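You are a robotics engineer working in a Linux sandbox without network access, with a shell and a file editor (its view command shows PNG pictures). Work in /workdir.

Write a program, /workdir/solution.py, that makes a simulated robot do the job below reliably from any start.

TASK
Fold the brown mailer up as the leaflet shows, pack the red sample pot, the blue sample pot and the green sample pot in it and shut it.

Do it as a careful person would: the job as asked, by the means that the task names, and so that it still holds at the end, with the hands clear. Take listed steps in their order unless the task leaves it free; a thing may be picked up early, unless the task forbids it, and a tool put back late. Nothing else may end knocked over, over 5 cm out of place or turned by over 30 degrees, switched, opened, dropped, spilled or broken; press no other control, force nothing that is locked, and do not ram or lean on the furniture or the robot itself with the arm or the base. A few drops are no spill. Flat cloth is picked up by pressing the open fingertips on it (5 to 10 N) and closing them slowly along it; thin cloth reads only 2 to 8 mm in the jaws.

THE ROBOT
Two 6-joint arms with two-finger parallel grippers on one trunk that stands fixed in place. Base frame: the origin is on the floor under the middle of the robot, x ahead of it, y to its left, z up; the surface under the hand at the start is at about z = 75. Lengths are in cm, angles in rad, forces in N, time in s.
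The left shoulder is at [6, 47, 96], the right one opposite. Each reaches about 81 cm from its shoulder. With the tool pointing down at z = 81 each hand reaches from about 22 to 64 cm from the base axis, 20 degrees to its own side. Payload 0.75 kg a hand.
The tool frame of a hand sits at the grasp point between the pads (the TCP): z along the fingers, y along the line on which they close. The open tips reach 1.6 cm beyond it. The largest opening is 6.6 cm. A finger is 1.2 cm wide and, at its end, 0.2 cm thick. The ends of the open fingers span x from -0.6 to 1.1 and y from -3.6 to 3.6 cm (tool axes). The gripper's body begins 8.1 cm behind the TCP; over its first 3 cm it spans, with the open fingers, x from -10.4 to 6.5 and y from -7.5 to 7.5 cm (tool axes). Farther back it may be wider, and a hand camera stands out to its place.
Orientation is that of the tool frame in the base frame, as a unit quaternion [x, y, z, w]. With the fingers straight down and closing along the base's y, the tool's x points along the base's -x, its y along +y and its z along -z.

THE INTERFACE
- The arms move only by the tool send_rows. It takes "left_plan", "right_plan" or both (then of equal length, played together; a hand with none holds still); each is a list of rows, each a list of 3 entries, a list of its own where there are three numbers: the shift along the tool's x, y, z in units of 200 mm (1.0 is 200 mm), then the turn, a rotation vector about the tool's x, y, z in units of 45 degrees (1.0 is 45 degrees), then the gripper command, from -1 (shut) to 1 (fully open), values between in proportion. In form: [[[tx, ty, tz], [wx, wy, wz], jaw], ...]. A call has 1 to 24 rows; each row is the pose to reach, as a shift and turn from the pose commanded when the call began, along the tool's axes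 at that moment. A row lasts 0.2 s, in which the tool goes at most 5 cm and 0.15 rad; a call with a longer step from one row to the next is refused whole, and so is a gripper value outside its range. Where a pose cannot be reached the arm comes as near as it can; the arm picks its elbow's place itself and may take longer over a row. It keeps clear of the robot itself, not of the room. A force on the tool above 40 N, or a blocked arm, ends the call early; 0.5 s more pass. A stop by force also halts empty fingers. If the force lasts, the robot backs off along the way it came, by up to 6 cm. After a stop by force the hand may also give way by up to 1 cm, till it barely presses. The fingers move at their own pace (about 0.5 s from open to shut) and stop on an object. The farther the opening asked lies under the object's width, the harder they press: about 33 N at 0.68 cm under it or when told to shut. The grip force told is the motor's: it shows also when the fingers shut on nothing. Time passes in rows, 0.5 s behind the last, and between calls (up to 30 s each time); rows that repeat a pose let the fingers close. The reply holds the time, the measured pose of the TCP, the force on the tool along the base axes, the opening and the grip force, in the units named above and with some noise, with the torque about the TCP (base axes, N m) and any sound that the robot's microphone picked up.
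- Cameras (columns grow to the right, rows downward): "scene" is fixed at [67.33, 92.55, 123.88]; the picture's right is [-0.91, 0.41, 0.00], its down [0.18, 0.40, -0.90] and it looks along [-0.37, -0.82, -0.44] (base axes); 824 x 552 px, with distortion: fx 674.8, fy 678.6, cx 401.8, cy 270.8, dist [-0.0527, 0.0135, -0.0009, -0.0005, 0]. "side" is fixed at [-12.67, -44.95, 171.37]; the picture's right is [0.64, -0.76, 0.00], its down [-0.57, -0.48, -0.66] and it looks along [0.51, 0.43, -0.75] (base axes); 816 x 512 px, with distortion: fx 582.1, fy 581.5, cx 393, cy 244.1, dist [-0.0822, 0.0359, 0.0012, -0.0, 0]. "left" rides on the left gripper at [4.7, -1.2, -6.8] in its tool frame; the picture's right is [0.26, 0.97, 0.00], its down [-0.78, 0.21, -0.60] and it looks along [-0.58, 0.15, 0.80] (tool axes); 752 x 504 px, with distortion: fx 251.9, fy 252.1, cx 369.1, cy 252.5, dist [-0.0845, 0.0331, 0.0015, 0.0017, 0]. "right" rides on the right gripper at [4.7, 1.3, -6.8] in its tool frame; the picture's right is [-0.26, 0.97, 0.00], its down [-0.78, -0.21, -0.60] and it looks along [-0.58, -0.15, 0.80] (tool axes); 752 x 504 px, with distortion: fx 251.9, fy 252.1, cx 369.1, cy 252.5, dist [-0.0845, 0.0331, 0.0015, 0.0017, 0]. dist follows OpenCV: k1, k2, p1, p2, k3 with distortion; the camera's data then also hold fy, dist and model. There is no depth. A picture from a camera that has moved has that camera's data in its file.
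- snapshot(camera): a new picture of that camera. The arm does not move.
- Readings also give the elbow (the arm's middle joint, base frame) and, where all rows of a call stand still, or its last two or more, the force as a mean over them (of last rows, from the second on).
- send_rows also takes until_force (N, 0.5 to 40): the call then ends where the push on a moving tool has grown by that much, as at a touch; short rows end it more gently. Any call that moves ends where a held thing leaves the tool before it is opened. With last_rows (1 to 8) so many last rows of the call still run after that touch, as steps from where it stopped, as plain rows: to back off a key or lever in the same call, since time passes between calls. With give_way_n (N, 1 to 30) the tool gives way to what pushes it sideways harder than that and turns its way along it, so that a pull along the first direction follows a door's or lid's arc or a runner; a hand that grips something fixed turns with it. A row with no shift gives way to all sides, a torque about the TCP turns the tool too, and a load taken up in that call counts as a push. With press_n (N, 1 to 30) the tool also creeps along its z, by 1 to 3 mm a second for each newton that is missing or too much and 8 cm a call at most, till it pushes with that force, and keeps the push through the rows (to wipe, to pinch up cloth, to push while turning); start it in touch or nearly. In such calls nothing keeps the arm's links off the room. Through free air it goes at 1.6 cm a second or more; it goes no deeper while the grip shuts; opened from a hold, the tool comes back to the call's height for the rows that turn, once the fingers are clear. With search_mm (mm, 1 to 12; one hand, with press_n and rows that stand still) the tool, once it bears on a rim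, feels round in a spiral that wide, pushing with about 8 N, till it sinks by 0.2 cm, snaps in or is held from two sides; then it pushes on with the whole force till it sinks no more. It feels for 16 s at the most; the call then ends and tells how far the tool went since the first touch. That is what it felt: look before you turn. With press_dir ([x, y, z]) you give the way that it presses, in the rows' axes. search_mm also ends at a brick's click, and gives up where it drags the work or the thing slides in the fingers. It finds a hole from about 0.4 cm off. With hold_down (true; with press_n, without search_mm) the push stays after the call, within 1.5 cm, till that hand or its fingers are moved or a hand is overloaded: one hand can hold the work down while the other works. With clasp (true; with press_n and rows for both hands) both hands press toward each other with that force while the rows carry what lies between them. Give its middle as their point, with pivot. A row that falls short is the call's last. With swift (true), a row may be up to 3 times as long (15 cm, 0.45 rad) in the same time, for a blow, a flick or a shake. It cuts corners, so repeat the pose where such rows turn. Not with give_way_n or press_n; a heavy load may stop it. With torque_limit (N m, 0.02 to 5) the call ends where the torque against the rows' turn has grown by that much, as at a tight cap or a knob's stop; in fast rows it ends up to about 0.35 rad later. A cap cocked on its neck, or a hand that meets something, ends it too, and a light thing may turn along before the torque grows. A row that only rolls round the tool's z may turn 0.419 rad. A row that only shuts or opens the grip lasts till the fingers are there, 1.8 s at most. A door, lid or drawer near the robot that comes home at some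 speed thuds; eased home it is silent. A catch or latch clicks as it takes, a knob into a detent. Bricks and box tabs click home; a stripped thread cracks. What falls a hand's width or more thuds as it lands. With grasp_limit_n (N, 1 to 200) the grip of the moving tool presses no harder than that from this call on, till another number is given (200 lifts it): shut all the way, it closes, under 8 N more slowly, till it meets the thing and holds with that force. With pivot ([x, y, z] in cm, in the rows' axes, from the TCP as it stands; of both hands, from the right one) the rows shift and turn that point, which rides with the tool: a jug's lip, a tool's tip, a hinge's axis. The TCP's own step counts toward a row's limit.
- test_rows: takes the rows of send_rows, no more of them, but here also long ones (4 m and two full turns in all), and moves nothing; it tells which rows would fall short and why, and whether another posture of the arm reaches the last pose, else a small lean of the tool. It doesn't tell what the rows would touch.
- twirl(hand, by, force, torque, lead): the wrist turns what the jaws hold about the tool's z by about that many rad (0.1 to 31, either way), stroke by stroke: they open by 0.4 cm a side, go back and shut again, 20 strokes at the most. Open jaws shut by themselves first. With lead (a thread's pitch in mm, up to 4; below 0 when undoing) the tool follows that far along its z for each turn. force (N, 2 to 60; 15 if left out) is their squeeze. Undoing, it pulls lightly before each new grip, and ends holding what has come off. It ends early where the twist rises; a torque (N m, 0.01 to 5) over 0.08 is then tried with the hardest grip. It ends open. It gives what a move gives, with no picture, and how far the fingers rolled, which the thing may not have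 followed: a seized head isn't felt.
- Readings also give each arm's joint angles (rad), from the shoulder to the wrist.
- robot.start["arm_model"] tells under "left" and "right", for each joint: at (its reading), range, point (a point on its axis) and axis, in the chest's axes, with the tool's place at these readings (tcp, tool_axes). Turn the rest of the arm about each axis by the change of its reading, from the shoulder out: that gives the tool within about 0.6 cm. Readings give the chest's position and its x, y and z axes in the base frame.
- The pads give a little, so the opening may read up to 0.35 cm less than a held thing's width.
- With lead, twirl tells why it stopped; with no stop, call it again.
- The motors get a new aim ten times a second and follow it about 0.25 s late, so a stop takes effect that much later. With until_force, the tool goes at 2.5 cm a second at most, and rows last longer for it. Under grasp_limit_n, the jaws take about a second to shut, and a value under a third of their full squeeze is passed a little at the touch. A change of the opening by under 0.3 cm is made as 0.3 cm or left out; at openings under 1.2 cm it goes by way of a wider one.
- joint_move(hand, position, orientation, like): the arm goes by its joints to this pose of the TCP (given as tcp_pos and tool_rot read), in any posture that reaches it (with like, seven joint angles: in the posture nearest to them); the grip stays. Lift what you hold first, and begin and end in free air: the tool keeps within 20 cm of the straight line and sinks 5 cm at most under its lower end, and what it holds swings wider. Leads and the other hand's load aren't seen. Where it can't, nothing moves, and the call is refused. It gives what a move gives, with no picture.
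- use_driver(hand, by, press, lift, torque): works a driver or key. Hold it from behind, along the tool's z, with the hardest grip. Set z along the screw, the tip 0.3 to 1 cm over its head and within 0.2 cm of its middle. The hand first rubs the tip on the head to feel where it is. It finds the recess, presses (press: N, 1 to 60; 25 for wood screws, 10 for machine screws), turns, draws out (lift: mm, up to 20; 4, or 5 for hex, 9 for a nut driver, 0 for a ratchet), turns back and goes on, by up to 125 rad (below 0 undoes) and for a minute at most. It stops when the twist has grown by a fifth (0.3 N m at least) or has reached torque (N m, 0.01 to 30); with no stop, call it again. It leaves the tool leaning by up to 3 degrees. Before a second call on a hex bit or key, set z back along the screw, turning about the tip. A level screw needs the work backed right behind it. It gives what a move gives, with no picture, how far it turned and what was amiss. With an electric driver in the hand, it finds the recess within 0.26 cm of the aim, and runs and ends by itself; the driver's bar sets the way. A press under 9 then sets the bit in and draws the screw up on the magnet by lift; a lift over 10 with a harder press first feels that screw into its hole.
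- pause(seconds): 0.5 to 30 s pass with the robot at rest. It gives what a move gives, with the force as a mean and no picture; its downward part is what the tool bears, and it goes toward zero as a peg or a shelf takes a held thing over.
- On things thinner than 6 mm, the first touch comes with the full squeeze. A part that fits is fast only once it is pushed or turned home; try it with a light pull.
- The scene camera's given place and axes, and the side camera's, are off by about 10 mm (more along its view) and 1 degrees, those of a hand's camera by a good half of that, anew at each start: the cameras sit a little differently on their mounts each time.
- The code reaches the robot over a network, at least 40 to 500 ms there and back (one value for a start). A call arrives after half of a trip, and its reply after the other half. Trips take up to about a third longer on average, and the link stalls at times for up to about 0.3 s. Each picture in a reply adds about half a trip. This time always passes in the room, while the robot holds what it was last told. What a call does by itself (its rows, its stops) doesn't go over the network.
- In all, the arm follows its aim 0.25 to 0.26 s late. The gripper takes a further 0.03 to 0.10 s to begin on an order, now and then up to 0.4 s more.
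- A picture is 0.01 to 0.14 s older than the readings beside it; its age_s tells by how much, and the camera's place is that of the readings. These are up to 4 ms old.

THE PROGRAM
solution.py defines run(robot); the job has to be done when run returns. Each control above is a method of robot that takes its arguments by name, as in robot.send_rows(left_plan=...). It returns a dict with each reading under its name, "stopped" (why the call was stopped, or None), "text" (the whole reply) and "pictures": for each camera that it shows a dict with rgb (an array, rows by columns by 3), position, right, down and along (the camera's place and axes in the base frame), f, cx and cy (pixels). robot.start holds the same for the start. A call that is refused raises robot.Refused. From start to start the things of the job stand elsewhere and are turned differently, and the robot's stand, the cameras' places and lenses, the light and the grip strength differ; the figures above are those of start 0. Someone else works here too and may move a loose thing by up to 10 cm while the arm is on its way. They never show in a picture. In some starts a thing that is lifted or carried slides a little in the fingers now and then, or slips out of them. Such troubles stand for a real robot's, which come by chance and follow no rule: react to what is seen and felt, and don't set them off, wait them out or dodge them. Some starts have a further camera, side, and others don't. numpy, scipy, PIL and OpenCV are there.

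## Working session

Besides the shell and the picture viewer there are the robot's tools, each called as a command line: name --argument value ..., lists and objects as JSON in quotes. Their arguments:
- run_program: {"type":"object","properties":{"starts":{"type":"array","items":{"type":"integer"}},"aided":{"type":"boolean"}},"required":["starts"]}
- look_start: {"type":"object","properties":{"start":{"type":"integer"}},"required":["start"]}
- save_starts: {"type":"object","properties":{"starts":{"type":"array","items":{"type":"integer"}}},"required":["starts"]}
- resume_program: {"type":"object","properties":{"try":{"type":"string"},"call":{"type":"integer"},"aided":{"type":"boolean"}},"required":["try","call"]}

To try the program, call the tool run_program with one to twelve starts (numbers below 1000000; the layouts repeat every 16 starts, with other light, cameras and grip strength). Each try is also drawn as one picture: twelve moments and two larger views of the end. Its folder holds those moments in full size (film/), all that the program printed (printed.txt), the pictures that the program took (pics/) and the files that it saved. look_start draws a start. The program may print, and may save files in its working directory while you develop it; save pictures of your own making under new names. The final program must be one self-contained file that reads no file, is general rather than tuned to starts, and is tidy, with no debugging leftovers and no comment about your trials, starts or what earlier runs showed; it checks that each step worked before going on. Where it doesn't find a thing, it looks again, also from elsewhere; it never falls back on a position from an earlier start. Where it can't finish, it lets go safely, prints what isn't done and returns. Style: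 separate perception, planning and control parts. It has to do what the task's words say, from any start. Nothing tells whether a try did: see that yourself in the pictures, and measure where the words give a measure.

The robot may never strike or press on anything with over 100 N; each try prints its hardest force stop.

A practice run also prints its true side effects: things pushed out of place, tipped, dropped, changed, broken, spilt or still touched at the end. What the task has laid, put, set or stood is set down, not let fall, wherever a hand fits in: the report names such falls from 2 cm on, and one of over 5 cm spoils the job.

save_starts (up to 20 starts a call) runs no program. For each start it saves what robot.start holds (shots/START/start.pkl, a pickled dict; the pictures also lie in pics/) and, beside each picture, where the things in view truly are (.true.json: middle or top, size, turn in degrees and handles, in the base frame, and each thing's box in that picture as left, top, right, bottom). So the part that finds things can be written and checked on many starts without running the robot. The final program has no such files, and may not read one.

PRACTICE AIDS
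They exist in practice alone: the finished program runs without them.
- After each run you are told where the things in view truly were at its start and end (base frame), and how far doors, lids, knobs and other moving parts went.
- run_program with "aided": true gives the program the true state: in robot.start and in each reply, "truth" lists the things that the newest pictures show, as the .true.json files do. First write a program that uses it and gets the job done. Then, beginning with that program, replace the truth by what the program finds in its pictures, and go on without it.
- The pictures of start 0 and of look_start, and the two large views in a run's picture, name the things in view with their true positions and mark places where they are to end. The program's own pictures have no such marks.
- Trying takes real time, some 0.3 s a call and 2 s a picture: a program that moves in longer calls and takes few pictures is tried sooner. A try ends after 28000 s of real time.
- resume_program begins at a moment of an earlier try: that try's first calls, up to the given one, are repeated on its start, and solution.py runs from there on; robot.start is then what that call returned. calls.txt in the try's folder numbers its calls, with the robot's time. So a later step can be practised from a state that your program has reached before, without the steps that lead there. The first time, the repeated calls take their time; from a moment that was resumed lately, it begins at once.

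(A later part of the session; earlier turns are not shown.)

```bash
cd /workdir && ls && wc -l src/*.py && cat src/a_base.py src/b_model.py
```

```text
dev
pics
runs
shots
solution.py
src
start0
tmp
   139 src/a_base.py
   230 src/b_model.py
   356 src/c_see.py
   577 src/d_plan.py
   200 src/e_move.py
   582 src/f_job.py
  2084 total
"""Folds the brown mailer, packs the three sample pots in it and shuts it.

Lengths are in cm, forces in N, and angles in degrees (joint angles in rad).
The parts are: geometry, models, perception, planning, control and the job itself.
"""
from collections import namedtuple
from contextlib import suppress
from copy import copy
from functools import partial

import cv2
import numpy as np
from scipy.optimize import least_squares
from scipy.sparse.csgraph import dijkstra
from scipy.spatial import cKDTree
from scipy.spatial.distance import cdist
from scipy.spatial.transform import Rotation

TABLE = 75.0
UP = np.array([0.0, 0.0, 1.0])
HANDS = ("left", "right")
COLOURS = ("red", "blue", "green")


class Trouble(Exception):
    """A step did not go as planned."""


# ======================================================================================
# Geometry
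# ======================================================================================

def unit(v):
    return np.asarray(v, float) / np.linalg.norm(v)


def cos_sin(degrees):
    return np.cos(np.radians(degrees)), np.sin(np.radians(degrees))


def pose(rotation, position):
    T = np.eye(4)
    T[:3, :3], T[:3, 3] = rotation, position
    return T


def inverse(T):
    return pose(T[:3, :3].T, -T[:3, :3].T @ T[:3, 3])


def apply(T, points):
    return np.asarray(points, float) @ T[:3, :3].T + T[:3, 3]


def shifted(T, shift):
    return pose(T[:3, :3], T[:3, 3] + shift)


def rot_exp(vector):
    return Rotation.from_rotvec(vector).as_matrix()


def rot_log(matrix):
    return Rotation.from_matrix(matrix).as_rotvec()


def rot_y(rad):
    c, s = np.cos(rad), np.sin(rad)
    return np.array([[c, 0, s], [0, 1.0, 0], [-s, 0, c]])


def rot_z(rad):
    c, s = np.cos(rad), np.sin(rad)
    return np.array([[c, -s, 0], [s, c, 0], [0, 0, 1.0]])


def turn_about(point, axis, degrees):
    """The motion that turns space about an axis through a point."""
    R = rot_exp(np.radians(degrees) * np.asarray(axis, float))
    return pose(R, point - R @ point)


def nudged(T, change):
    """T shifted by change[:3] and turned about its own origin by change[3:]."""
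    return pose(rot_exp(change[3:]) @ T[:3, :3], T[:3, 3] + change[:3])


def difference(A, B):
    """The change that nudges B into A."""
    return np.r_[A[:3, 3] - B[:3, 3], rot_log(A[:3, :3] @ B[:3, :3].T)]


def apart(A, B):
    """Distance (cm) and angle (rad) between two poses."""
    change = difference(A, B)
    return np.linalg.norm(change[:3]), np.linalg.norm(change[3:])


def blend(A, B, share):
    return nudged(A, share * difference(B, A))


def on_table(x, y, heading):
    return pose(rot_z(np.radians(heading)), [x, y, TABLE])


def heading_of(T):
    return np.degrees(np.arctan2(T[1, 0], T[0, 0]))


def spot_of(T):
    return np.r_[T[:2, 3], heading_of(T)]


def leaning(azimuth, lean, roll=0.0):
    """Fingers leaning from straight down toward an azimuth; at roll 0 they close levelly."""
    azimuth, lean, roll = np.radians([azimuth, lean, roll])
    return rot_z(azimuth) @ rot_y(-lean) @ np.diag([-1.0, 1, -1]) @ rot_z(roll)


def fingers_along(direction, closing):
    z = unit(direction)
    y = unit(closing - z * (z @ closing))
    return np.c_[np.cross(y, z), y, z]


def polygon_grid(corners, step):
    """Points that fill a convex polygon."""
    corners = np.array(corners, float)
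    low, high = corners.min(0), corners.max(0)
    counts = np.maximum(np.round((high - low) / step), 1).astype(int)
    axes = [low[i] + (np.arange(counts[i]) + 0.5) * (high[i] - low[i]) / counts[i] for i in (0, 1)]
    grid = np.stack(np.meshgrid(*axes), -1).reshape(-1, 2)
    outline = corners.astype(np.float32)
    return grid[[cv2.pointPolygonTest(outline, tuple(map(float, p)), False) >= 0 for p in grid]]


def at_height(points, z):
    return np.c_[points, np.full(len(points), z)]
# ======================================================================================
# Models: the mailer and the robot
# ======================================================================================
# The mailer's frame lies under the middle of its base: u toward the lid, v to the left.
# A side is +1 (left) or -1 (right); an end is +1 (back, with the lid) or -1 (front).

CARD = 0.3
HALF_DEPTH, HALF_WIDTH, WALL = 5.9, 9.0, 6.3
STRIP_HINGE, STRIP_TOP, INNER_WALL = 9.3, 0.7, 6.1
EAR, LID, TUCK, WING, WING_HINGE = 5.3, 11.45, 5.55, 5.25, 8.25
POT_RADIUS, POT_HEIGHT, BOARD = 1.9, 3.4, 0.5
LABEL = [(14, -6), (22, -6), (22, 6), (14, 6)]
SIDE_NAMES, END_NAMES = {1: "left", -1: "right"}, {1: "back", -1: "front"}

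Panel = namedtuple("Panel", "parent hinge axis corners rim along fill")


def ear_name(end, side):
    return f"{SIDE_NAMES[side]} {END_NAMES[end]} ear"


def part_name(side, part):
    return f"{SIDE_NAMES[side]} {part}"


def make_panel(parent, hinge, outward, corners):
    corners = np.array(corners, float)
    rim, along = [], []
    for a, b in zip(corners, np.roll(corners, -1, 0)):
        count = max(1, round(np.linalg.norm(b - a) / 0.5))
        for i in range(count):
            rim += [[*(a + (b - a) * (i + 0.5) / count), z] for z in (-CARD / 2, CARD / 2)]
            along += [[*unit(b - a), 0]] * 2
    return Panel(parent, np.array([*hinge, 0.0]), np.array([outward[1], -outward[0], 0.0]), corners,
                 np.array(rim), np.array(along), at_height(polygon_grid(corners, 0.9), 0))


def make_panels():
    """The blank as it lies flat; each panel hangs on its parent by a crease."""
    def rectangle(u0, u1, v0, v1):
        return [(u0, v0), (u1, v0), (u1, v1), (u0, v1)]
    ear = [(6.3, 9.0), (11.9, 9.0), (11.9, 11.5), (10.3, 14.3), (6.3, 14.3)]
    wing = [(12.6, 8.25), (22.9, 8.25), (21.2, 13.5), (17.6, 13.55), (16.0, 12.65), (14.6, 11.6), (13.4, 10.1)]
    tuck = [(23.65, -7.7), (27.6, -7.7), (28.7, -7.2), (29.2, -6.2),
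            (29.2, 6.2), (28.7, 7.2), (27.6, 7.7), (23.65, 7.7)]
    panels = {"base": make_panel(None, (0, 0), (1, 0), rectangle(-5.9, 5.9, -9.3, 9.3)),
              "front": make_panel("base", (-5.9, 0), (-1, 0), rectangle(-12.2, -5.9, -9, 9)),
              "back": make_panel("base", (5.9, 0), (1, 0), rectangle(5.9, 12.2, -9, 9)),
              "lid": make_panel("back", (12.2, 0), (1, 0), rectangle(12.2, 23.65, -8.25, 8.25)),
              "tuck": make_panel("lid", (23.65, 0), (1, 0), tuck)}
    for side in SIDE_NAMES:
        outer, top, inner = (part_name(side, part) for part in ("outer", "top", "inner"))
        parts = [(ear_name(end, side), END_NAMES[end], 9.0, np.multiply(ear, (end, 1))) for end in END_NAMES]
        parts += [(part_name(side, "wing"), "lid", 8.25, wing),
                  (outer, "base", 9.3, rectangle(-6.05, 6.05, 9.3, 15.6)),
                  (top, outer, 15.6, rectangle(-5.45, 5.45, 15.6, 16.3)),
                  (inner, top, 16.3, rectangle(-5.45, 5.45, 16.3, 22.4))]
        for name, parent, hinge, corners in parts:
            panels[name] = make_panel(parent, (0, hinge * side), (0, side), np.multiply(corners, (1, side)))
    return panels


PANELS = make_panels()


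def carried_by(hinge, name):
    """Whether a panel moves with a crease."""
    return name is not None and (name == hinge or carried_by(hinge, PANELS[name].parent))


class Mailer:
    """Where the mailer stands and how far each crease is folded."""

    def __init__(self, place, angles=None):
        self.place = place
        self.angles = {name: 0.0 for name in PANELS} | (angles or {})
        self.frames = {"base": place @ pose(np.eye(3), UP * CARD / 2)}
        for name, panel in PANELS.items():
            if panel.parent:
                self.frames[name] = self.frames[panel.parent] @ turn_about(panel.hinge, panel.axis, self.angles[name])

    def placed(self, place):
        return Mailer(place, self.angles)

    def folded(self, angles):
        return Mailer(self.place, self.angles | angles)

    def carrying(self, name, angles):
        """The place at which a mailer with other angles has this panel where it is now."""
        return self.frames[name] @ inverse(self.folded(angles).frames[name]) @ self.place

    def points(self, names=PANELS, rims=True):
        """Points all over the named panels."""
        return np.vstack([apply(self.frames[name], np.vstack([PANELS[name].fill, PANELS[name].rim[::2]]) if rims
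                                else PANELS[name].fill) for name in names])

    def point(self, *local):
        return apply(self.place, local)

    def direction(self, *local):
        return self.place[:3, :3] @ local

    def locked(self, side):
        outer, top, inner = (self.angles[part_name(side, part)] for part in ("outer", "top", "inner"))
        return outer > 82 and outer + top + inner > 255


def crease_moment(angle, length):
    """The moment (N cm) that a crease of this length takes to fold it so far."""
    return 2.2 * length * np.radians(min(angle, 0.4 * angle + 7.2))


def strip_shape(side, outer, inner):
    """The creases of a side strip whose outer and inner walls have turned by these angles from flat."""
    top = min(0.8 * (inner - outer), 90)
    return {part_name(side, "outer"): outer, part_name(side, "top"): top, part_name(side, "inner"): inner - outer - top}


def tray_shape():
    """The creases once the four walls stand and are locked."""
    shape = {"front": 90, "back": 90, "lid": 0}
    for side in SIDE_NAMES:
        shape |= strip_shape(side, 90, 270) | {ear_name(end, side): 90 for end in END_NAMES}
    return shape


def lying_flat(angles):
    """The creases of the strips that only the table has bent."""
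    return {name: 0 for side in SIDE_NAMES if angles[part_name(side, "outer")] < 15 for name in strip_shape(side, 0, 0)}


# Poses of a hand are those of its tip frame: the tool's axes, midway between the fingertips.
TIP = pose(np.eye(3), [0.44, 0.0, 1.6])
OPEN = 6.6
JOINTS = [0, 1, 3, 4, 5, 6]
BENT_WRIST = 0.3
PLATFORM_FRONT, PLATFORM_TOP = 18.0, 83.3


class Arm:
    """Kinematics of one arm, from its joint angles to its tip frame."""
    UPPER, FORE, HAND = np.array([5.955, 0, 30.0]), 30.0, 19.97
    TIGHTEST_ELBOW = 2.72

    def __init__(self, start, name):
        model = start["arm_model"][name]
        self.shoulder = np.array(model["point"][1]) + np.round(start["chest position"], 1)
        self.sense = model["axis"][0][2]
        self.limits = np.array(model["range"])[JOINTS]
        self.limits[2, 1] = min(self.limits[2, 1], self.TIGHTEST_ELBOW)

    def chain(self, q):
        """The tip frame, and a point on each joint's axis and that axis."""
        R0 = rot_z(self.sense * q[0])
        R1 = R0 @ rot_y(q[1])
        R2 = R1 @ rot_y(q[2])
        R3 = R2 @ rot_z(self.sense * q[3])
        R4 = R3 @ rot_y(q[4])
        R5 = R4 @ rot_z(self.sense * q[5])
        elbow = self.shoulder + R1 @ self.UPPER
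        wrist = elbow + R2[:, 2] * self.FORE
        axes = [self.sense * UP, R0[:, 1], R1[:, 1], self.sense * R2[:, 2], R3[:, 1], self.sense * R4[:, 2]]
        return (pose(R5, wrist + R5[:, 2] * self.HAND) @ TIP,
                np.array([self.shoulder, self.shoulder, elbow, wrist, wrist, wrist]), np.array(axes))

    def forward(self, q):
        return self.chain(q)[0]

    def room(self, q):
        """How far the joints are from their nearest limit."""
        return np.minimum(q - self.limits[:, 0], self.limits[:, 1] - q).min()

    def postures(self, T):
        """The elbow-up joint angles that give this tip frame."""
        reach = apply(T, -TIP[:3, 3] - UP * self.HAND) - self.shoulder
        upper, crook = np.linalg.norm(self.UPPER), np.arctan2(self.UPPER[0], self.UPPER[2])
        cosine = (reach @ reach - upper ** 2 - self.FORE ** 2) / (2 * upper * self.FORE)
        if abs(cosine) >= 1:
            return []
        yaw, bend = np.arctan2(reach[1], reach[0]), np.arccos(cosine)
        lift = (np.arctan2(np.hypot(*reach[:2]), reach[2]) - crook
                - np.arctan2(self.FORE * np.sin(bend), upper + self.FORE * cosine))
        W = (rot_z(yaw) @ rot_y(lift + bend + crook)).T @ T[:3, :3]
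        return [np.array([self.sense * yaw, lift, bend + crook, self.sense * np.arctan2(k * W[1, 2], k * W[0, 2]),
                          k * np.arccos(np.clip(W[2, 2], -1, 1)), self.sense * np.arctan2(k * W[2, 1], -k * W[2, 0])])
                for k in (1, -1)]

    def balls(self, q, width):
        """Spheres (x, y, z, radius) that cover the gripper and the arm's links."""
        T, points, _ = self.chain(q)
        links = np.vstack([np.linspace(points[3], points[2], 9)[1:], np.linspace(points[2], points[1], 7)[1:-1]])
        return np.vstack([gripper_balls(T, width), at_height(links, 3.2)])

    def extent(self, q):
        """How far ahead, and how far from the robot's axis, the gripper reaches."""
        x, y, _ = apply(self.forward(q), GRIPPER[:, :3]).T
        return np.array([(x + GRIPPER[:, 3]).max(), (np.hypot(x, y) + GRIPPER[:, 3]).max()])


def make_gripper():
    """Spheres in the tip frame: x, y, z, radius, and the finger they ride on (0 for the body)."""
    balls = []
    for finger in (1, -1):
        for back in (0.4, 1.2, 2.2, 3.4, 4.8, 6.3, 7.8):
            half = 0.1 + min(back, 6.8) * 0.17
            spread = 0.6 + min(back, 6.8) * 0.35 - half
            for x in [0] if back < 1 else [-spread, spread] if back < 3 else [-spread, 0, spread]:
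                balls.append([x - 0.06 * back, finger * half, -back, max(half, 0.35), finger])
    balls += [[x, y, -11.2, 1.7, 0] for x in (-2.0, 1.2) for y in np.linspace(-6, 6, 7)]
    balls += [[4.2, y, z, 2.1, 0] for y in (-1.2, 1.2) for z in (-9.8, -11.6)]
    balls += [[-8.4, y, z, 2.5, 0] for y in (-1, 1) for z in (-14.4, -16.1)] + [[-4.9, 0, -14.6, 2, 0]]
    return np.array(balls + [[-0.44, 0, z, 3.6, 0] for z in (-14.6, -18.1, -21.6)])


GRIPPER = make_gripper()
FINGER_BALLS = np.count_nonzero(GRIPPER[:, 4])


def gripper_balls(T, width):
    return np.c_[apply(T, GRIPPER[:, :3] + np.outer(GRIPPER[:, 4], [0, width / 2, 0])), GRIPPER[:, 3]]


def out_of_sight(eye, points, balls):
    """Which points the robot's platform or the spheres hide from the eye."""
    rays, to_balls = points - eye, balls[:, :3] - eye
    lengths = np.linalg.norm(rays, axis=1, keepdims=True)
    along = rays / lengths @ to_balls.T
    behind_balls = ((to_balls ** 2).sum(1) - along ** 2 < balls[:, 3] ** 2) & (along > 0) & (along < lengths)
    at_top = eye[0] + rays[:, 0] * np.clip((PLATFORM_TOP - eye[2]) / (rays[:, 2] + 1e-9), 0, 1)
    return behind_balls.any(1) | (np.minimum(at_top, points[:, 0]) < PLATFORM_FRONT + 1) & (points[:, 2] < PLATFORM_TOP)
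```

```bash
cd /workdir && cat src/d_plan.py
```

```text
# ======================================================================================
# Planning
# ======================================================================================

# One station of a hand's path: its tip frame, its opening and the force it should give there.
Way = namedtuple("Way", "pose width push", defaults=(OPEN, np.zeros(3)))
# One hand keeps the mailer in one of the holds while the other follows the paths; the unheld ones need no hold.
Work = namedtuple("Work", "holder holds worker paths unheld", defaults=((),))
POT_GRIP, POT_OPENING = 1.8, 5.6


def placed(place, ways):
    """Ways given in the mailer's frame, in the base frame."""
    return [Way(place @ way.pose, way.width, place[:3, :3] @ way.push) for way in ways]


def eased(ways):
    return [Way(way.pose, way.width) for way in ways]


def between(a, b, share):
    return Way(blend(a.pose, b.pose, share), a.width + share * (b.width - a.width), a.push + share * (b.push - a.push))


def subdivide(first, ways, step, turn):
    """The path from first through the ways, in steps no longer than these (cm, rad)."""
    steps = []
    for a, b in zip([first, *ways], ways):
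        distance, angle = apart(a.pose, b.pose)
        count = int(max(1, np.ceil(distance / step), np.ceil(angle / turn)))
        steps += [between(a, b, (i + 1) / count) for i in range(count)]
    return steps


def shortest_route(nodes, weights, passable):
    """The cheapest chain of passable links from the first node to the second, or None."""
    nodes = np.array(nodes)
    costs = np.linalg.norm((nodes[:, None] - nodes[None]) * weights, axis=2)
    costs += 0.1 * costs[0, 1] + 1e-6
    checked = set()
    for _ in range(600):
        lengths, before = dijkstra(costs, indices=0, return_predecessors=True)
        if np.isinf(lengths[1]):
            break
        chain = [1]
        while chain[0]:
            chain.insert(0, before[chain[0]])
        for link in zip(chain, chain[1:]):
            if link not in checked and not passable(*nodes[list(link)]):
                costs[link] = costs[link[::-1]] = np.inf
                break
            checked.add(link)
        else:
            return list(nodes[chain[1:]])
    return None


def level_route(start, goal, gap):
    """Spots (x, y, heading) that lead from start to goal with room to spare, as gap tells it."""
    ends, weights = np.array([start, goal]), np.array([1, 1, 0.35])
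    rooms = np.array([gap(end) for end in ends])

    def clear(spot):
        away = np.linalg.norm((ends - spot) * weights, axis=1)
        return gap(spot) > min(2.0, *(rooms + 0.2 * away - 0.4))

    def passable(a, b):
        return all(map(clear, np.linspace(a, b, int(np.linalg.norm((b - a) * weights)) + 2)))

    if passable(*ends):
        return list(ends)
    chance = np.random.default_rng(0)
    for spread in (4, 8):
        nodes = start + (goal - start) * chance.uniform(size=(150, 1)) + chance.normal(size=(150, 3)) * [spread, spread, 12]
        route = shortest_route([*ends, *filter(clear, nodes)], weights, passable)
        if route:
            return [start, *route]
    raise Trouble("no free way over the table")


def halfway(start, goal):
    """A posture near the middle between two in which the wrist is not stretched out."""
    return max((start + (goal - start) * share for share in (0.5, 0.4, 0.6, 0.3, 0.7)),
               key=lambda q: min(abs(q[4]), BENT_WRIST))


def straight_legs(arm, start, goal):
    """A move of the joints, cut into legs on which the tool swings little from its straight line."""
    path = np.array([apply(arm.forward(q), -TIP[:3, 3]) for q in np.linspace(start, goal, 9)])
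    swing = np.linalg.norm(path - np.linspace(path[0], path[-1], 9), axis=1).max()
    if swing < 12 and path[:, 2].min() > min(path[0, 2], path[-1, 2]) - 3 and np.abs(goal - start).max() < 2.2:
        return [goal]
    middle = halfway(start, goal)
    return straight_legs(arm, start, middle) + straight_legs(arm, middle, goal)


def platform_gap(balls):
    x, _, z, r = balls.T
    return (np.hypot(np.maximum(x - PLATFORM_FRONT, 0), np.maximum(z - PLATFORM_TOP, 0)) - r).min()


class Room:
    """What is known to stand on the table, and how the arms keep clear of it."""
    FAR, NEAR, ENOUGH = 67.0, 67.0, 1.5

    def __init__(self, hands):
        self.hands = hands
        self.mailer, self.board, self.pots = None, None, {}

    def other(self, hand):
        return next(h for h in self.hands.values() if h is not hand)

    def fixed_gap(self, balls, fingers=True):
        """How far the spheres are from the table, the robot's platform, the pots and the things beyond them."""
        x, y, z, r = balls.T
        solid = np.ones(len(r), bool) if fingers else r > 1
        gaps = [(z - r - TABLE)[solid], platform_gap(balls) - 0.5]
        for pot in self.pots.values():
            beside = np.maximum(np.hypot(x - pot[0], y - pot[1]) - POT_RADIUS, 0)
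            gaps.append(np.hypot(beside, np.maximum(z - pot[2], 0)) - r)
        edge = -25 if self.board is None else self.board[:, 1].min() - 12
        gaps.append(np.linalg.norm(np.maximum([39 - x, y - edge, z - TABLE - 28], 0), axis=0) - r)
        return min(gap.min() for gap in gaps)

    @staticmethod
    def ball_gap(balls, others):
        return (cdist(balls[:, :3], others[:, :3]) - balls[:, 3:] - others[:, 3]).min()

    def free_gap(self, hand, width, alone=False):
        """A function that tells how far the arm is from everything in a posture; alone, the other arm doesn't count."""
        others, card = self.other(hand).balls(), cKDTree(self.mailer.points())

        def gap(q):
            balls = hand.arm.balls(q, width)
            return min(self.fixed_gap(balls), np.inf if alone else self.ball_gap(balls, others) - 0.5,
                       (card.query(balls[:, :3])[0] - balls[:, 3]).min() - 0.4)
        return gap

    def route(self, hand, goal, width):
        """Postures that lead the arm to the goal through free air."""
        arm, gap = hand.arm, self.free_gap(hand, width)
        ends = [(arm.forward(q)[:3, 3], gap(q)) for q in (hand.q, goal)]
        farthest = np.max([(self.FAR, self.NEAR), arm.extent(hand.q) + 1, arm.extent(goal) + 1], 0)

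        def clear(q):
            tip = arm.forward(q)[:3, 3]
            needed = min(4.0, *(room - 0.3 + 0.2 * np.linalg.norm(tip - end) for end, room in ends))
            return gap(q) > needed and np.all(arm.extent(q) < farthest)

        def passable(a, b):
            count = int(np.abs(b - a) @ [55, 50, 45, 14, 22, 12] / 3) + 2
            return all(clear(a + (b - a) * share) for share in (np.arange(1, count) * 0.618) % 1)

        nodes, chance = [hand.q, goal], np.random.default_rng(0)
        if passable(hand.q, goal):
            return [goal]
        for q in (hand.q, goal):
            T = arm.forward(q)
            for rise, back in ((6, 0), (12, 0), (22, 0), (0, 7), (6, 7), (14, 10)):
                nodes += arm.postures(shifted(T, rise * UP - back * T[:3, 2]))
            for lift, bend in ((0.2, 0.1), (0.5, 0.45), (0.8, 0.7), (1.1, 0.9), (0.8, 0.3), (1.3, 0.7)):
                nodes += [np.r_[q[:3] + [0, -lift, bend], wrist[3:]] for wrist in (hand.q, goal)]
        for spread in (0.5, 1.0, 1.5):
            shares = chance.uniform(size=(60, 1))
            nodes += list(hand.q + (goal - hand.q) * shares + [0, -0.25, -0.15, 0, 0, 0]
                          + spread * chance.normal(size=(60, 6)) * [0.3, 0.35, 0.35, 0.5, 0.5, 0.5])
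            nodes[2:] = [q for q in nodes[2:] if hand.within_limits(q) > 0.05 and abs(q[4]) > BENT_WRIST and clear(q)]
            route = shortest_route(nodes, np.array([2, 2, 2, 1, 1, 0.7]), passable)
            if route:
                return route
        raise Trouble(f"no free way for the {hand.name} arm")

    def margin(self, hand, ways, q, others, slack=0.0):
        """The least margin (cm) to obstacles and joint limits on a path begun in posture q."""
        least = np.inf
        for way in [ways[0], *subdivide(ways[0], ways[1:], 5.0, 0.3)]:
            following = hand.posture(way.pose, q)
            if following is None or np.abs(following - q).max() > 0.9:
                return -np.inf
            q, balls = following, hand.arm.balls(following, way.width)
            least = min(least, 15 * hand.within_limits(q), 7 * abs(q[4]) - 0.5, self.fixed_gap(balls, fingers=False),
                        platform_gap(balls) - slack, self.FAR - np.max(balls[:, 0] + balls[:, 3]),
                        np.inf if others is None else self.ball_gap(balls, others))
        return least

    def best_posture(self, hand, ways, others=None, slack=0.0):
        """The posture in which to begin a path, and the path's margin."""
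        options = [(q, self.margin(hand, ways, q, others, slack)) for q in hand.arm.postures(ways[0].pose)]

        def merit(option):
            q, margin = option
            return min(margin, self.ENOUGH) - 0.02 * np.abs(q - hand.q).sum() - 0.3 * max(abs(q[3]), abs(q[5]), 2.1)
        return max(options, key=merit, default=(None, -np.inf))

    def footprint_gap(self, angles):
        """A function that tells how far the mailer, so folded, is from the other things at any place."""
        local = Mailer(np.eye(4), angles).points()[::2]
        things = [at_height(polygon_grid(self.board, 0.8), TABLE + BOARD)]
        things += [pot + [*np.multiply(cos_sin(a), POT_RADIUS), -z] for pot in self.pots.values()
                   if not self.in_mailer(pot) for a in range(0, 360, 30) for z in (0, 1.5)]
        tree = cKDTree(np.vstack(things))

        def gap(place):
            x, y, z = (points := apply(place, local)).T
            high = z > TABLE + 2
            return min(tree.query(points, distance_upper_bound=6)[0].min() - 0.4, self.FAR + 4 - x.max(),
                       np.min(x[high] - PLATFORM_FRONT, initial=np.inf), x.min() - 12)
        return gap

    def work_margin(self, place, work, hold, needed):
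        """The least margin of a piece of work with the mailer at about this place; ends early below needed."""
        q, least = self.best_posture(work.holder, placed(place, hold), slack=self.ENOUGH)
        if least < needed:
            return least
        holding = work.holder.arm.balls(work.holder.posture(place @ hold[-1].pose, q), hold[-1].width)
        for path, others in [*((path, holding) for path in work.paths), *((path, None) for path in work.unheld)]:
            least = min(least, self.best_posture(work.worker, placed(place, path), others, self.ENOUGH)[1])
            if least < needed:
                break
        return least

    def choose_place(self, liked, shape, work, tilt=np.eye(4)):
        """The place and the hold that leave the work enough margin, near the liked (x, y, heading).

        Places where the wrist reaches far out, where unseen things may stand, are shunned."""
        gap = self.footprint_gap(shape)
        wrists = np.array([apply(tilt @ way.pose, -UP * Arm.HAND) for path in work.paths for way in path])

        def cost(spot):
            reach = np.hypot(*apply(on_table(*spot), wrists)[:, :2].T).max()
            return 0.04 * np.linalg.norm((spot - liked) * [1, 1, 0.3]) + 0.1 * np.clip(reach + 5 - self.NEAR, 0, 7)

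        spots = [np.add(liked, (dx, dy, turn)) for dx in range(-8, 9, 2) for dy in np.arange(-6, 17, 1.5)
                 for turn in range(-28, 29, 7)]
        here = spot_of(self.mailer.place)
        ranked = sorted([(cost(here) - 0.3, here), *((cost(spot), spot) for spot in spots)], key=lambda pair: pair[0])
        best = (-np.inf, None, None)
        for spot_cost, spot in ranked:
            needed, place = max(best[0] + spot_cost, 0.3), on_table(*spot) @ tilt
            if needed >= self.ENOUGH:
                break
            free = min(self.ENOUGH, gap(place))
            for hold in work.holds if free > max(needed, 0.8) else []:
                margin = min(free, self.work_margin(place, work, hold, needed))
                if margin > needed:
                    best, needed = (margin - spot_cost, place, hold), margin
        if best[1] is None:
            raise Trouble("no room to work on the mailer")
        return best[1:]

    def slide_route(self, goal):
        """Places through which the mailer slides to the goal without meeting the other things.

        It goes tipped as it is at that end of the way at which it is tipped more."""
        gap, tipped = self.footprint_gap(self.mailer.angles), min(self.mailer.place, goal, key=lambda T: T[2, 2])
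        tilt = inverse(on_table(*spot_of(tipped))) @ tipped
        spots = level_route(spot_of(self.mailer.place), spot_of(goal), lambda spot: gap(on_table(*spot) @ tilt))
        return [on_table(*spot) @ tilt for spot in spots]

    def pot_route(self, hand, goal):
        """Tip poses that take a held pot upright, at its present height, to above the goal."""
        start, free = hand.way.pose, self.free_gap(hand, 2 * POT_RADIUS)

        def tip(spot):
            return pose(rot_z(np.radians(spot[2])) @ start[:3, :3], [*spot[:2], start[2, 3]])

        def gap(spot):
            q = hand.posture(tip(spot), hand.q)
            return -np.inf if q is None or abs(q[4]) < 0.15 else free(q)
        turn = np.degrees(difference(goal, start)[5])
        return [tip(spot) for spot in level_route(np.r_[start[:2, 3], 0], np.r_[goal[:2, 3], turn], gap)]

    def in_mailer(self, point):
        u, v, _ = apply(inverse(self.mailer.place), point)
        return abs(u) < HALF_DEPTH and abs(v) < HALF_WIDTH

    def packed(self, colour):
        return colour in self.pots and self.in_mailer(self.pots[colour])

    def pot_top(self, point):
        """The middle of the lid of a pot that stands at this point: in the mailer, on the board or on the table."""
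        floor = CARD if self.in_mailer([*point[:2], TABLE]) else BOARD if self.depth_in_board(point) > 0 else 0
        return np.array([*point[:2], TABLE + floor + POT_HEIGHT])

    def without(self, colour):
        """The room as it is to a hand that is after this pot."""
        room = copy(self)
        room.pots = {name: pot for name, pot in self.pots.items() if name != colour}
        return room

    def depth_in_board(self, point):
        return -np.inf if self.board is None else cv2.pointPolygonTest(
            np.float32(self.board), tuple(map(float, point[:2])), True)

    def transfer(self, hand, pot, releases, needed):
        """The path from a grasp of the pot to one of the releases that leaves most margin, if more than needed."""
        gap, best = self.free_gap(hand, POT_OPENING, alone=True), (needed, None)
        for release in releases:
            for turn in (0, -20, 20, -40, 40, -60, -80):
                grasp = pose(rot_z(np.radians(turn)) @ release[:3, :3], pot - POT_GRIP * UP)
                ways = [Way(shifted(T, rise * UP), POT_OPENING)
                        for T, rise in ((grasp, 6), (grasp, 0), (grasp, 8), (release, 8), (release, 0))]
                q, margin = self.best_posture(hand, ways)
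                if margin > best[0]:
                    margin = min(margin, gap(q), gap(hand.posture(grasp, q)) + 0.3, self.ENOUGH) - 0.002 * abs(turn)
                    best = max(best, (margin, ways), key=lambda option: option[0])
            if best[0] > self.ENOUGH - 0.3:
                break
        return best[1]

    def choose_transfer(self, colour):
        """The hand that moves a pot next, and its path: the left into the mailer, else the right to within its reach."""
        room, (left, right) = self.without(colour), self.hands.values()
        pot, release = self.pots[colour], self.mailer.place @ pot_release(colour)
        if ways := room.transfer(left, pot, [release], 0.6):
            return left, ways
        for spot in self.handover_spots():
            azimuth = np.degrees(np.arctan2(*(spot - right.arm.shoulder)[1::-1]))
            releases = [pose(leaning(azimuth - turn, lean), spot - POT_GRIP * UP) for lean in (5, 18, 30) for turn in (0, 30)]
            if room.transfer(left, spot, [release], 1.0) and (ways := room.transfer(right, pot, releases, 0.6)):
                return right, ways
        raise Trouble(f"no hand gets the {colour} pot to the mailer")

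    def handover_spots(self):
        """Free spots between the pots' board and the mailer, the nearest to the left arm first."""
        card = cKDTree(self.mailer.points()[:, :2])
        spots = [(x, y) for x in np.arange(26, 49, 2.0) for y in np.arange(self.board[:, 1].mean() - 4, 14, 2.0)]
        spots = [spot for spot in spots if abs(self.depth_in_board(spot)) > 3 and card.query(spot)[0] > 7
                 and all(np.linalg.norm(pot[:2] - spot) > 7 for pot in self.pots.values())]
        return [self.pot_top(spot) for spot in sorted(spots, key=lambda spot: np.linalg.norm(np.subtract(spot, (33, 1))))]

    def blinds(self, hand, balls):
        """The spheres that may stand before a hand's camera."""
        pots = [[*(pot - UP * POT_HEIGHT / 2), 2.8] for pot in self.pots.values()]
        return np.vstack([balls[:FINGER_BALLS], self.other(hand).balls(), *pots])

    def viewpoints(self, hand, points, azimuths, leans, distances, count):
        """Free postures from which the hand's camera sees the most of these points."""
        gap, chance, found = self.free_gap(hand, OPEN), np.random.default_rng(0), []
        for _ in range(100 * count):
            sight = leaning(chance.uniform(*sorted(azimuths)), chance.uniform(*leans), chance.uniform(-180, 180))
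            R = sight @ rot_y(np.radians(14))
            T = pose(R, points.mean(0) - sight[:, 2] * chance.uniform(*distances) - R @ hand.mount[:3, 3])
            for q in hand.arm.postures(T):
                if (hand.within_limits(q) > 0.08 and abs(q[4]) > BENT_WRIST and hand.arm.extent(q)[1] < self.NEAR
                        and gap(q) > 3.5):
                    x, y, z = apply(inverse(T @ hand.mount), points).T
                    hidden = out_of_sight((T @ hand.mount)[:3, 3], points, self.blinds(hand, hand.arm.balls(q, OPEN)))
                    found.append((np.mean((np.abs(x) < 1.35 * z) & (np.abs(y) < 0.95 * z) & ~hidden), q))
            if len(found) >= 3 * count:
                break
        return [q for _, q in sorted(found, key=lambda pair: -pair[0])[:max(count, len(found) // 3)]]


def telling_postures(hand, options, target, count):
    """The postures whose pictures of the target tell most about the joints' offsets."""
    def information(q):
        _, points, axes = hand.arm.chain(q)
        J = np.c_[np.cross(axes, target - points), axes].T
        J = np.c_[J, np.eye(6)[:, [0, 1, 5]]] / sigmas_of(0.1, 0.4)[:, None]
        return J.T @ J
    known, chosen = np.diag(np.r_[np.full(6, 400.0), 1e-2, 1e-2, 1.0]), [hand.q]
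    for _ in range(count):
        options = [q for q in options if np.abs(q - chosen[-1]).max() > 0.4] or options
        chosen.append(max(options, key=lambda q: np.linalg.slogdet(known + information(q))[1]
                          - 0.05 * np.abs(q - chosen[-1]).sum()))
        known = known + information(chosen[-1])
    return chosen[1:]


# ---- paths, in the mailer's frame

TIPPED = 13


def card_gap(ways, angles):
    """How far the gripper, but for its fingertips, keeps from the mailer's raised panels."""
    card = Mailer(np.eye(4), angles).points()
    tree = cKDTree(np.vstack([card[card[:, 2] > 1], -100 * UP]))
    balls = np.vstack([gripper_balls(way.pose, way.width) for way in ways])
    return (tree.query(balls[:, :3])[0] - balls[:, 3])[balls[:, 3] > 0.6].min() - CARD / 2


def drag_presses(arm, place):
    """Where two fingertips can turn the blank: on a side strip, whose narrow panels rub the table close to them.

    They stand across the arm, so that its softest joint lets both bear alike."""
    spots = [np.array([u, v, CARD]) for u in (0, -1.8) for v in (-15.9, 15.9)]
    rays = [apply(inverse(place), arm.shoulder) - spot for spot in spots]
    return [pose(leaning(np.degrees(np.arctan2(-ray[1], -ray[0])), 0), spot) for spot, ray in zip(spots, rays)]


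def dragging(path, press):
    """The steps of fingertips that slide the blank along a path of tip poses (base frame).

    The blank only turns while it slides, so a turn on the spot is made with strokes to and fro."""
    poses = []
    for a, b in zip(path, path[1:]):
        distance, angle = apart(a, b)
        strokes = int(np.ceil(max(0, 35 * angle - distance - 1) / 5))
        count = int(max(distance / 0.7, 10 * strokes, angle / 0.04)) + 1
        for share in np.arange(1, count + 1) / count:
            T = blend(a, b, share)
            poses.append(shifted(T, T[:3, 0] * 1.25 * (1 - np.cos(2 * np.pi * strokes * share))))
    return [Way(T, OPEN, -press * UP) for T in poses]


def strip_holds():
    """Ways for the right hand to pin the flat right strip down under its open fingertips."""
    return [[Way(pose(leaning(90, lean), [0, -v, z])) for z in (5, CARD)] for v, lean in ((19.5, 24), (20.5, 32))]


def edge_lift(edge, inward, length, angle):
    """The outer finger's pad against a flat flap's edge, once friction has lifted the flap by this angle."""
    R = leaning(np.degrees(np.arctan2(inward[1], inward[0])), 10, -90)
    c, s = cos_sin(angle)
    outward, onward = UP * s - inward * c, UP * c + inward * s
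    pad = edge + inward * length + outward * (length - np.interp(angle, [60, 90], [0, 0.5]))
    push = onward * np.interp(angle, [0, 35], [0, 1.5]) - outward * np.interp(angle, [10, 60], [2.5, 1.0])
    return Way(pose(R, pad + R[:, 1] * np.sign(R[2, 1]) * OPEN / 2), OPEN, push)


def ear_lift(end, angle):
    return edge_lift(np.array([8.3 * end, HALF_WIDTH + EAR, 0]), np.array([0, -1.0, 0]), EAR, angle)


def ear_grasp(end, wall, ear, out=0.0, width=0.0):
    """The fingers round the left ear of a wall, with the wall and the ear at these angles."""
    (c, s), (ce, se), (cs, ss) = cos_sin(wall), cos_sin(ear), cos_sin(30)
    up_wall, off_wall = np.array([end * c, 0, s]), np.array([-end * s, 0, c])
    along_ear = ce * np.array([0, 1.0, 0]) + se * off_wall
    z, x = -cs * along_ear - ss * up_wall, ss * along_ear - cs * up_wall
    tip = np.array([HALF_DEPTH * end, HALF_WIDTH, CARD / 2]) + 2.3 * up_wall + (1.9 + out) * along_ear
    return Way(pose(np.c_[x, np.cross(z, x), z], tip), width)


def wall_swing(end, beyond):
    """Swings a wall by its ear from beyond this angle far over the base, so that it springs back to upright."""
    stations = ((15, 54), (30, 50), (45, 43), (60, 32), (75, 18), (90, 0), (105, -15), (120, -25), (135, -32),
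                (150, -36), (165, -38), (175, -39))
    return [ear_grasp(end, wall, ear) for wall, ear in stations if wall > beyond + 5]


def tipping(side, angles):
    """The motion that raises one side of the mailer, and the creases that the table bends on the other.

    Ears that still stick out keep the outer wall under them flat."""
    if angles[part_name(-side, "outer")] > 45:
        return turn_about(np.array([0, -side * STRIP_HINGE, 0]), [side, 0, 0], TIPPED), {}
    return turn_about(np.array([0, -side * (STRIP_HINGE + WALL), 0]), [side, 0, 0], TIPPED), strip_shape(-side, 0, TIPPED)


def approach(way, distance):
    """A way and the one before it, from which the fingers come straight on."""
    return [way._replace(pose=shifted(way.pose, -distance * way.pose[:3, 2]), push=np.zeros(3)), way]


def wall_hold(side, v, lean, roll):
    """The hand on this side takes the front wall between its fingers."""
    return approach(Way(pose(leaning(-90 * side, lean, roll), [-HALF_DEPTH, v, 3.5]), 3.5), 5.5)


def balanced_holds(side, tilt):
    """Holds near the line about which the mailer balances, taken before it is tipped."""
    holds = [wall_hold(side, 0.8, 40, 180), wall_hold(side, 0.8, 35, 0)]
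    return [placed(inverse(tilt), hold) + hold[-1:] for hold in holds]


def aside_holds(side):
    """Holds that leave the other side of the mailer free."""
    return [wall_hold(side, v * side, lean, 180) for v, lean in ((3, 35), (3, 42), (4, 24), (5.3, 10))]


def flap_fold(hinge, outward, inward, R, crease, radius, first):
    """One fingertip pushes a flap over, while the other keeps behind the panel that it hangs on."""
    ways = []
    for angle in range(first, 141, 15):
        c, s = cos_sin(angle)
        offset = radius * s + np.interp(angle, [70, 110], [-0.35, 0.2])
        width = max(1.4, offset + np.interp(angle, [100, 135], [1.0, 0.3]))
        push = crease_moment(max(angle, 0), crease) / radius * (inward * max(c, 0) - outward * s)
        ways.append(Way(pose(R, hinge + outward * radius * c + inward * (offset - width / 2)), width, push))
    return [*approach(ways[0], 5), *ways[1:]]


def ear_fold(end, side, lean=63):
    return flap_fold(np.array([HALF_DEPTH * end, HALF_WIDTH * side, 2.7]), np.array([0, side, 0]), np.array([-end, 0, 0]),
                     leaning(-90 * side, lean), crease=5.6, radius=3.2, first=-40)


def on_inner_wall(side, outer, inner, u, radius):
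    """A point on the face of the inner wall that lay on the table, and the way in which it is pushed."""
    frame = Mailer(np.eye(4), strip_shape(side, outer, inner)).frames[part_name(side, "inner")]
    return apply(frame, [u, side * (STRIP_HINGE + WALL + STRIP_TOP + radius), -CARD / 2]), frame[:3, 2]


def strip_raise(side, lean=70):
    """Shut fingers go under a side strip and bend it up over the base."""
    ways = []
    for outer, inner in ((-6, -6), (8, 10), (20, 27), (35, 48), (50, 70), (65, 92), (78, 112), (90, 132), (92, 155)):
        point, onward = on_inner_wall(side, outer, inner, -1.5, 4.2)
        tip = point - onward * np.interp(inner, [0, 60], [1.8, 0.3])
        ways.append(Way(pose(leaning(-90 * side, lean), tip), 0.0, onward * crease_moment(max(outer, 0), 12) / 10.5))
    return [ways[0]._replace(pose=shifted(ways[0].pose, [0, 4.5 * side, 0.5])), *ways]


def roll_push(side, outer, inner):
    """One fingertip pushes the inner wall over, while the other keeps outside the outer wall."""
    point, onward = on_inner_wall(side, outer, inner, 0.3, 4.0)
    point = point - onward * np.interp(inner, [80, 120, 180], [0.8, 0.2, 0])
    width = max(1.4 if inner < 200 else 0, STRIP_HINGE - point[1] * side + np.interp(inner, [180, 215], [0.9, 0.25]))
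    push = onward * np.interp(inner, [80, 130, 180, 200], [0, 1.8, 3, 3.5]) if inner <= 200 else -3.5 * UP
    return Way(pose(leaning(0, 30), point + [0, side * width / 2, 0]), width, push)


def strip_roll(side):
    """Rolls a raised side strip over the ears and pinches it till its tabs lock."""
    stations = ((45, 60), (60, 85), (75, 110), (85, 135), (90, 160), (90, 180), (90, 200), (90, 215), (90, 230),
                (90, 245), (90, 260), (90, 270))
    ways = [roll_push(side, *station) for station in stations]
    return [ways[0]._replace(pose=shifted(ways[0].pose, [-1, 2 * side, 4])), *ways]


def pot_release(colour):
    """The tip's pose where a pot is set down; the pots stand staggered, so that the fingers have room."""
    u, v, azimuth, lean = {"red": (2.4, -3, -15, 24), "blue": (2.4, 3, 15, 24), "green": (-1.3, 0, 0, 11)}[colour]
    return pose(leaning(azimuth, lean, 180), [u, v, CARD + POT_HEIGHT - POT_GRIP])


LID_FOOT = np.array([HALF_DEPTH, 0, WALL + CARD / 2])


def lid_hold(lean=75):
    """The right hand takes the upright lid between its fingers, past the flat wing."""
    return approach(Way(pose(leaning(90, lean), LID_FOOT + [0, 1.5 - WING_HINGE, 6]), 4.0), 8.5)


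def wing_fold(side, lean=72):
    return flap_fold(LID_FOOT + [0, side * WING_HINGE, 6.3], np.array([0, side, 0]), np.array([-1, 0, 0]),
                     leaning(-90 * side, lean), crease=10.3, radius=3.7, first=-40)


def tuck_roll(roll):
    """The left hand takes the tuck flap from the side and turns it about its crease."""
    crease = LID_FOOT + LID * UP
    grasp = Way(pose(leaning(-90, 72, roll), crease + [0, 5.8, 2.9]), 4.0)
    return [*approach(grasp, 5), *(Way(turn_about(crease, [0, -1, 0], angle) @ grasp.pose, 0.0) for angle in range(0, 136, 15))]


def corner_pinch(angles, roll, spare=0.0):
    """The fingers over the corner between the lid and the tuck flap."""
    frames, crease = Mailer(np.eye(4), angles).frames, PANELS["tuck"].hinge
    on_lid, on_tuck = (apply(frames[name], crease + [way, 0, -CARD / 2]) for name, way in (("lid", -3.2), ("tuck", 3.2)))
    middle = (on_lid + on_tuck) / 2
    R = fingers_along(middle - apply(frames["lid"], crease), on_lid - on_tuck) @ rot_z(np.radians(roll))
    along, across = frames["lid"][:3, 0], frames["lid"][:3, 2]
    push = across * crease_moment(max(angles["lid"], 0), 16.5) / 10 - along * np.interp(angles["lid"], [30, 65], [4, 0])
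    return Way(pose(R, middle), min(np.linalg.norm(on_lid - on_tuck) + spare, OPEN), push)


def lid_push(lid, lean, width, roll, force):
    """One fingertip on the lid, the other out in front of it."""
    frame = Mailer(np.eye(4), {"back": 90, "lid": lid}).frames["lid"]
    R, (c, s) = leaning(0, lean, 90 + roll), cos_sin(lean)
    pad = apply(frame, PANELS["tuck"].hinge + [-3.2, 0, -CARD / 2])
    return Way(pose(R, pad - np.array([c, 0, s]) * width / 2), width, frame[:3, 2] * force)


def shutting(angles, roll):
    """Pinches the tuck flap in, leads it behind the front wall, lets it go and presses the lid home."""
    over = corner_pinch(angles, roll, spare=1.2)._replace(push=np.zeros(3))
    tucks = np.linspace(angles["tuck"], 120, 4)
    ways = [*approach(over, 5), *(corner_pinch(angles | {"tuck": tuck}, roll) for tuck in tucks)]
    ways += [corner_pinch({"back": np.interp(lid, [0, 30], [angles["back"], 90]), "lid": lid, "tuck": 120}, roll)
             for lid in range(10, 71, 10)]
    return ways + [lid_push(*station, roll, force) for *station, force in
                   ((72, 28, 4.2, 3), (73, 18, 6.2, 3), (80, 15, 6.4, 4), (90, 15, 6.4, 8))]
```

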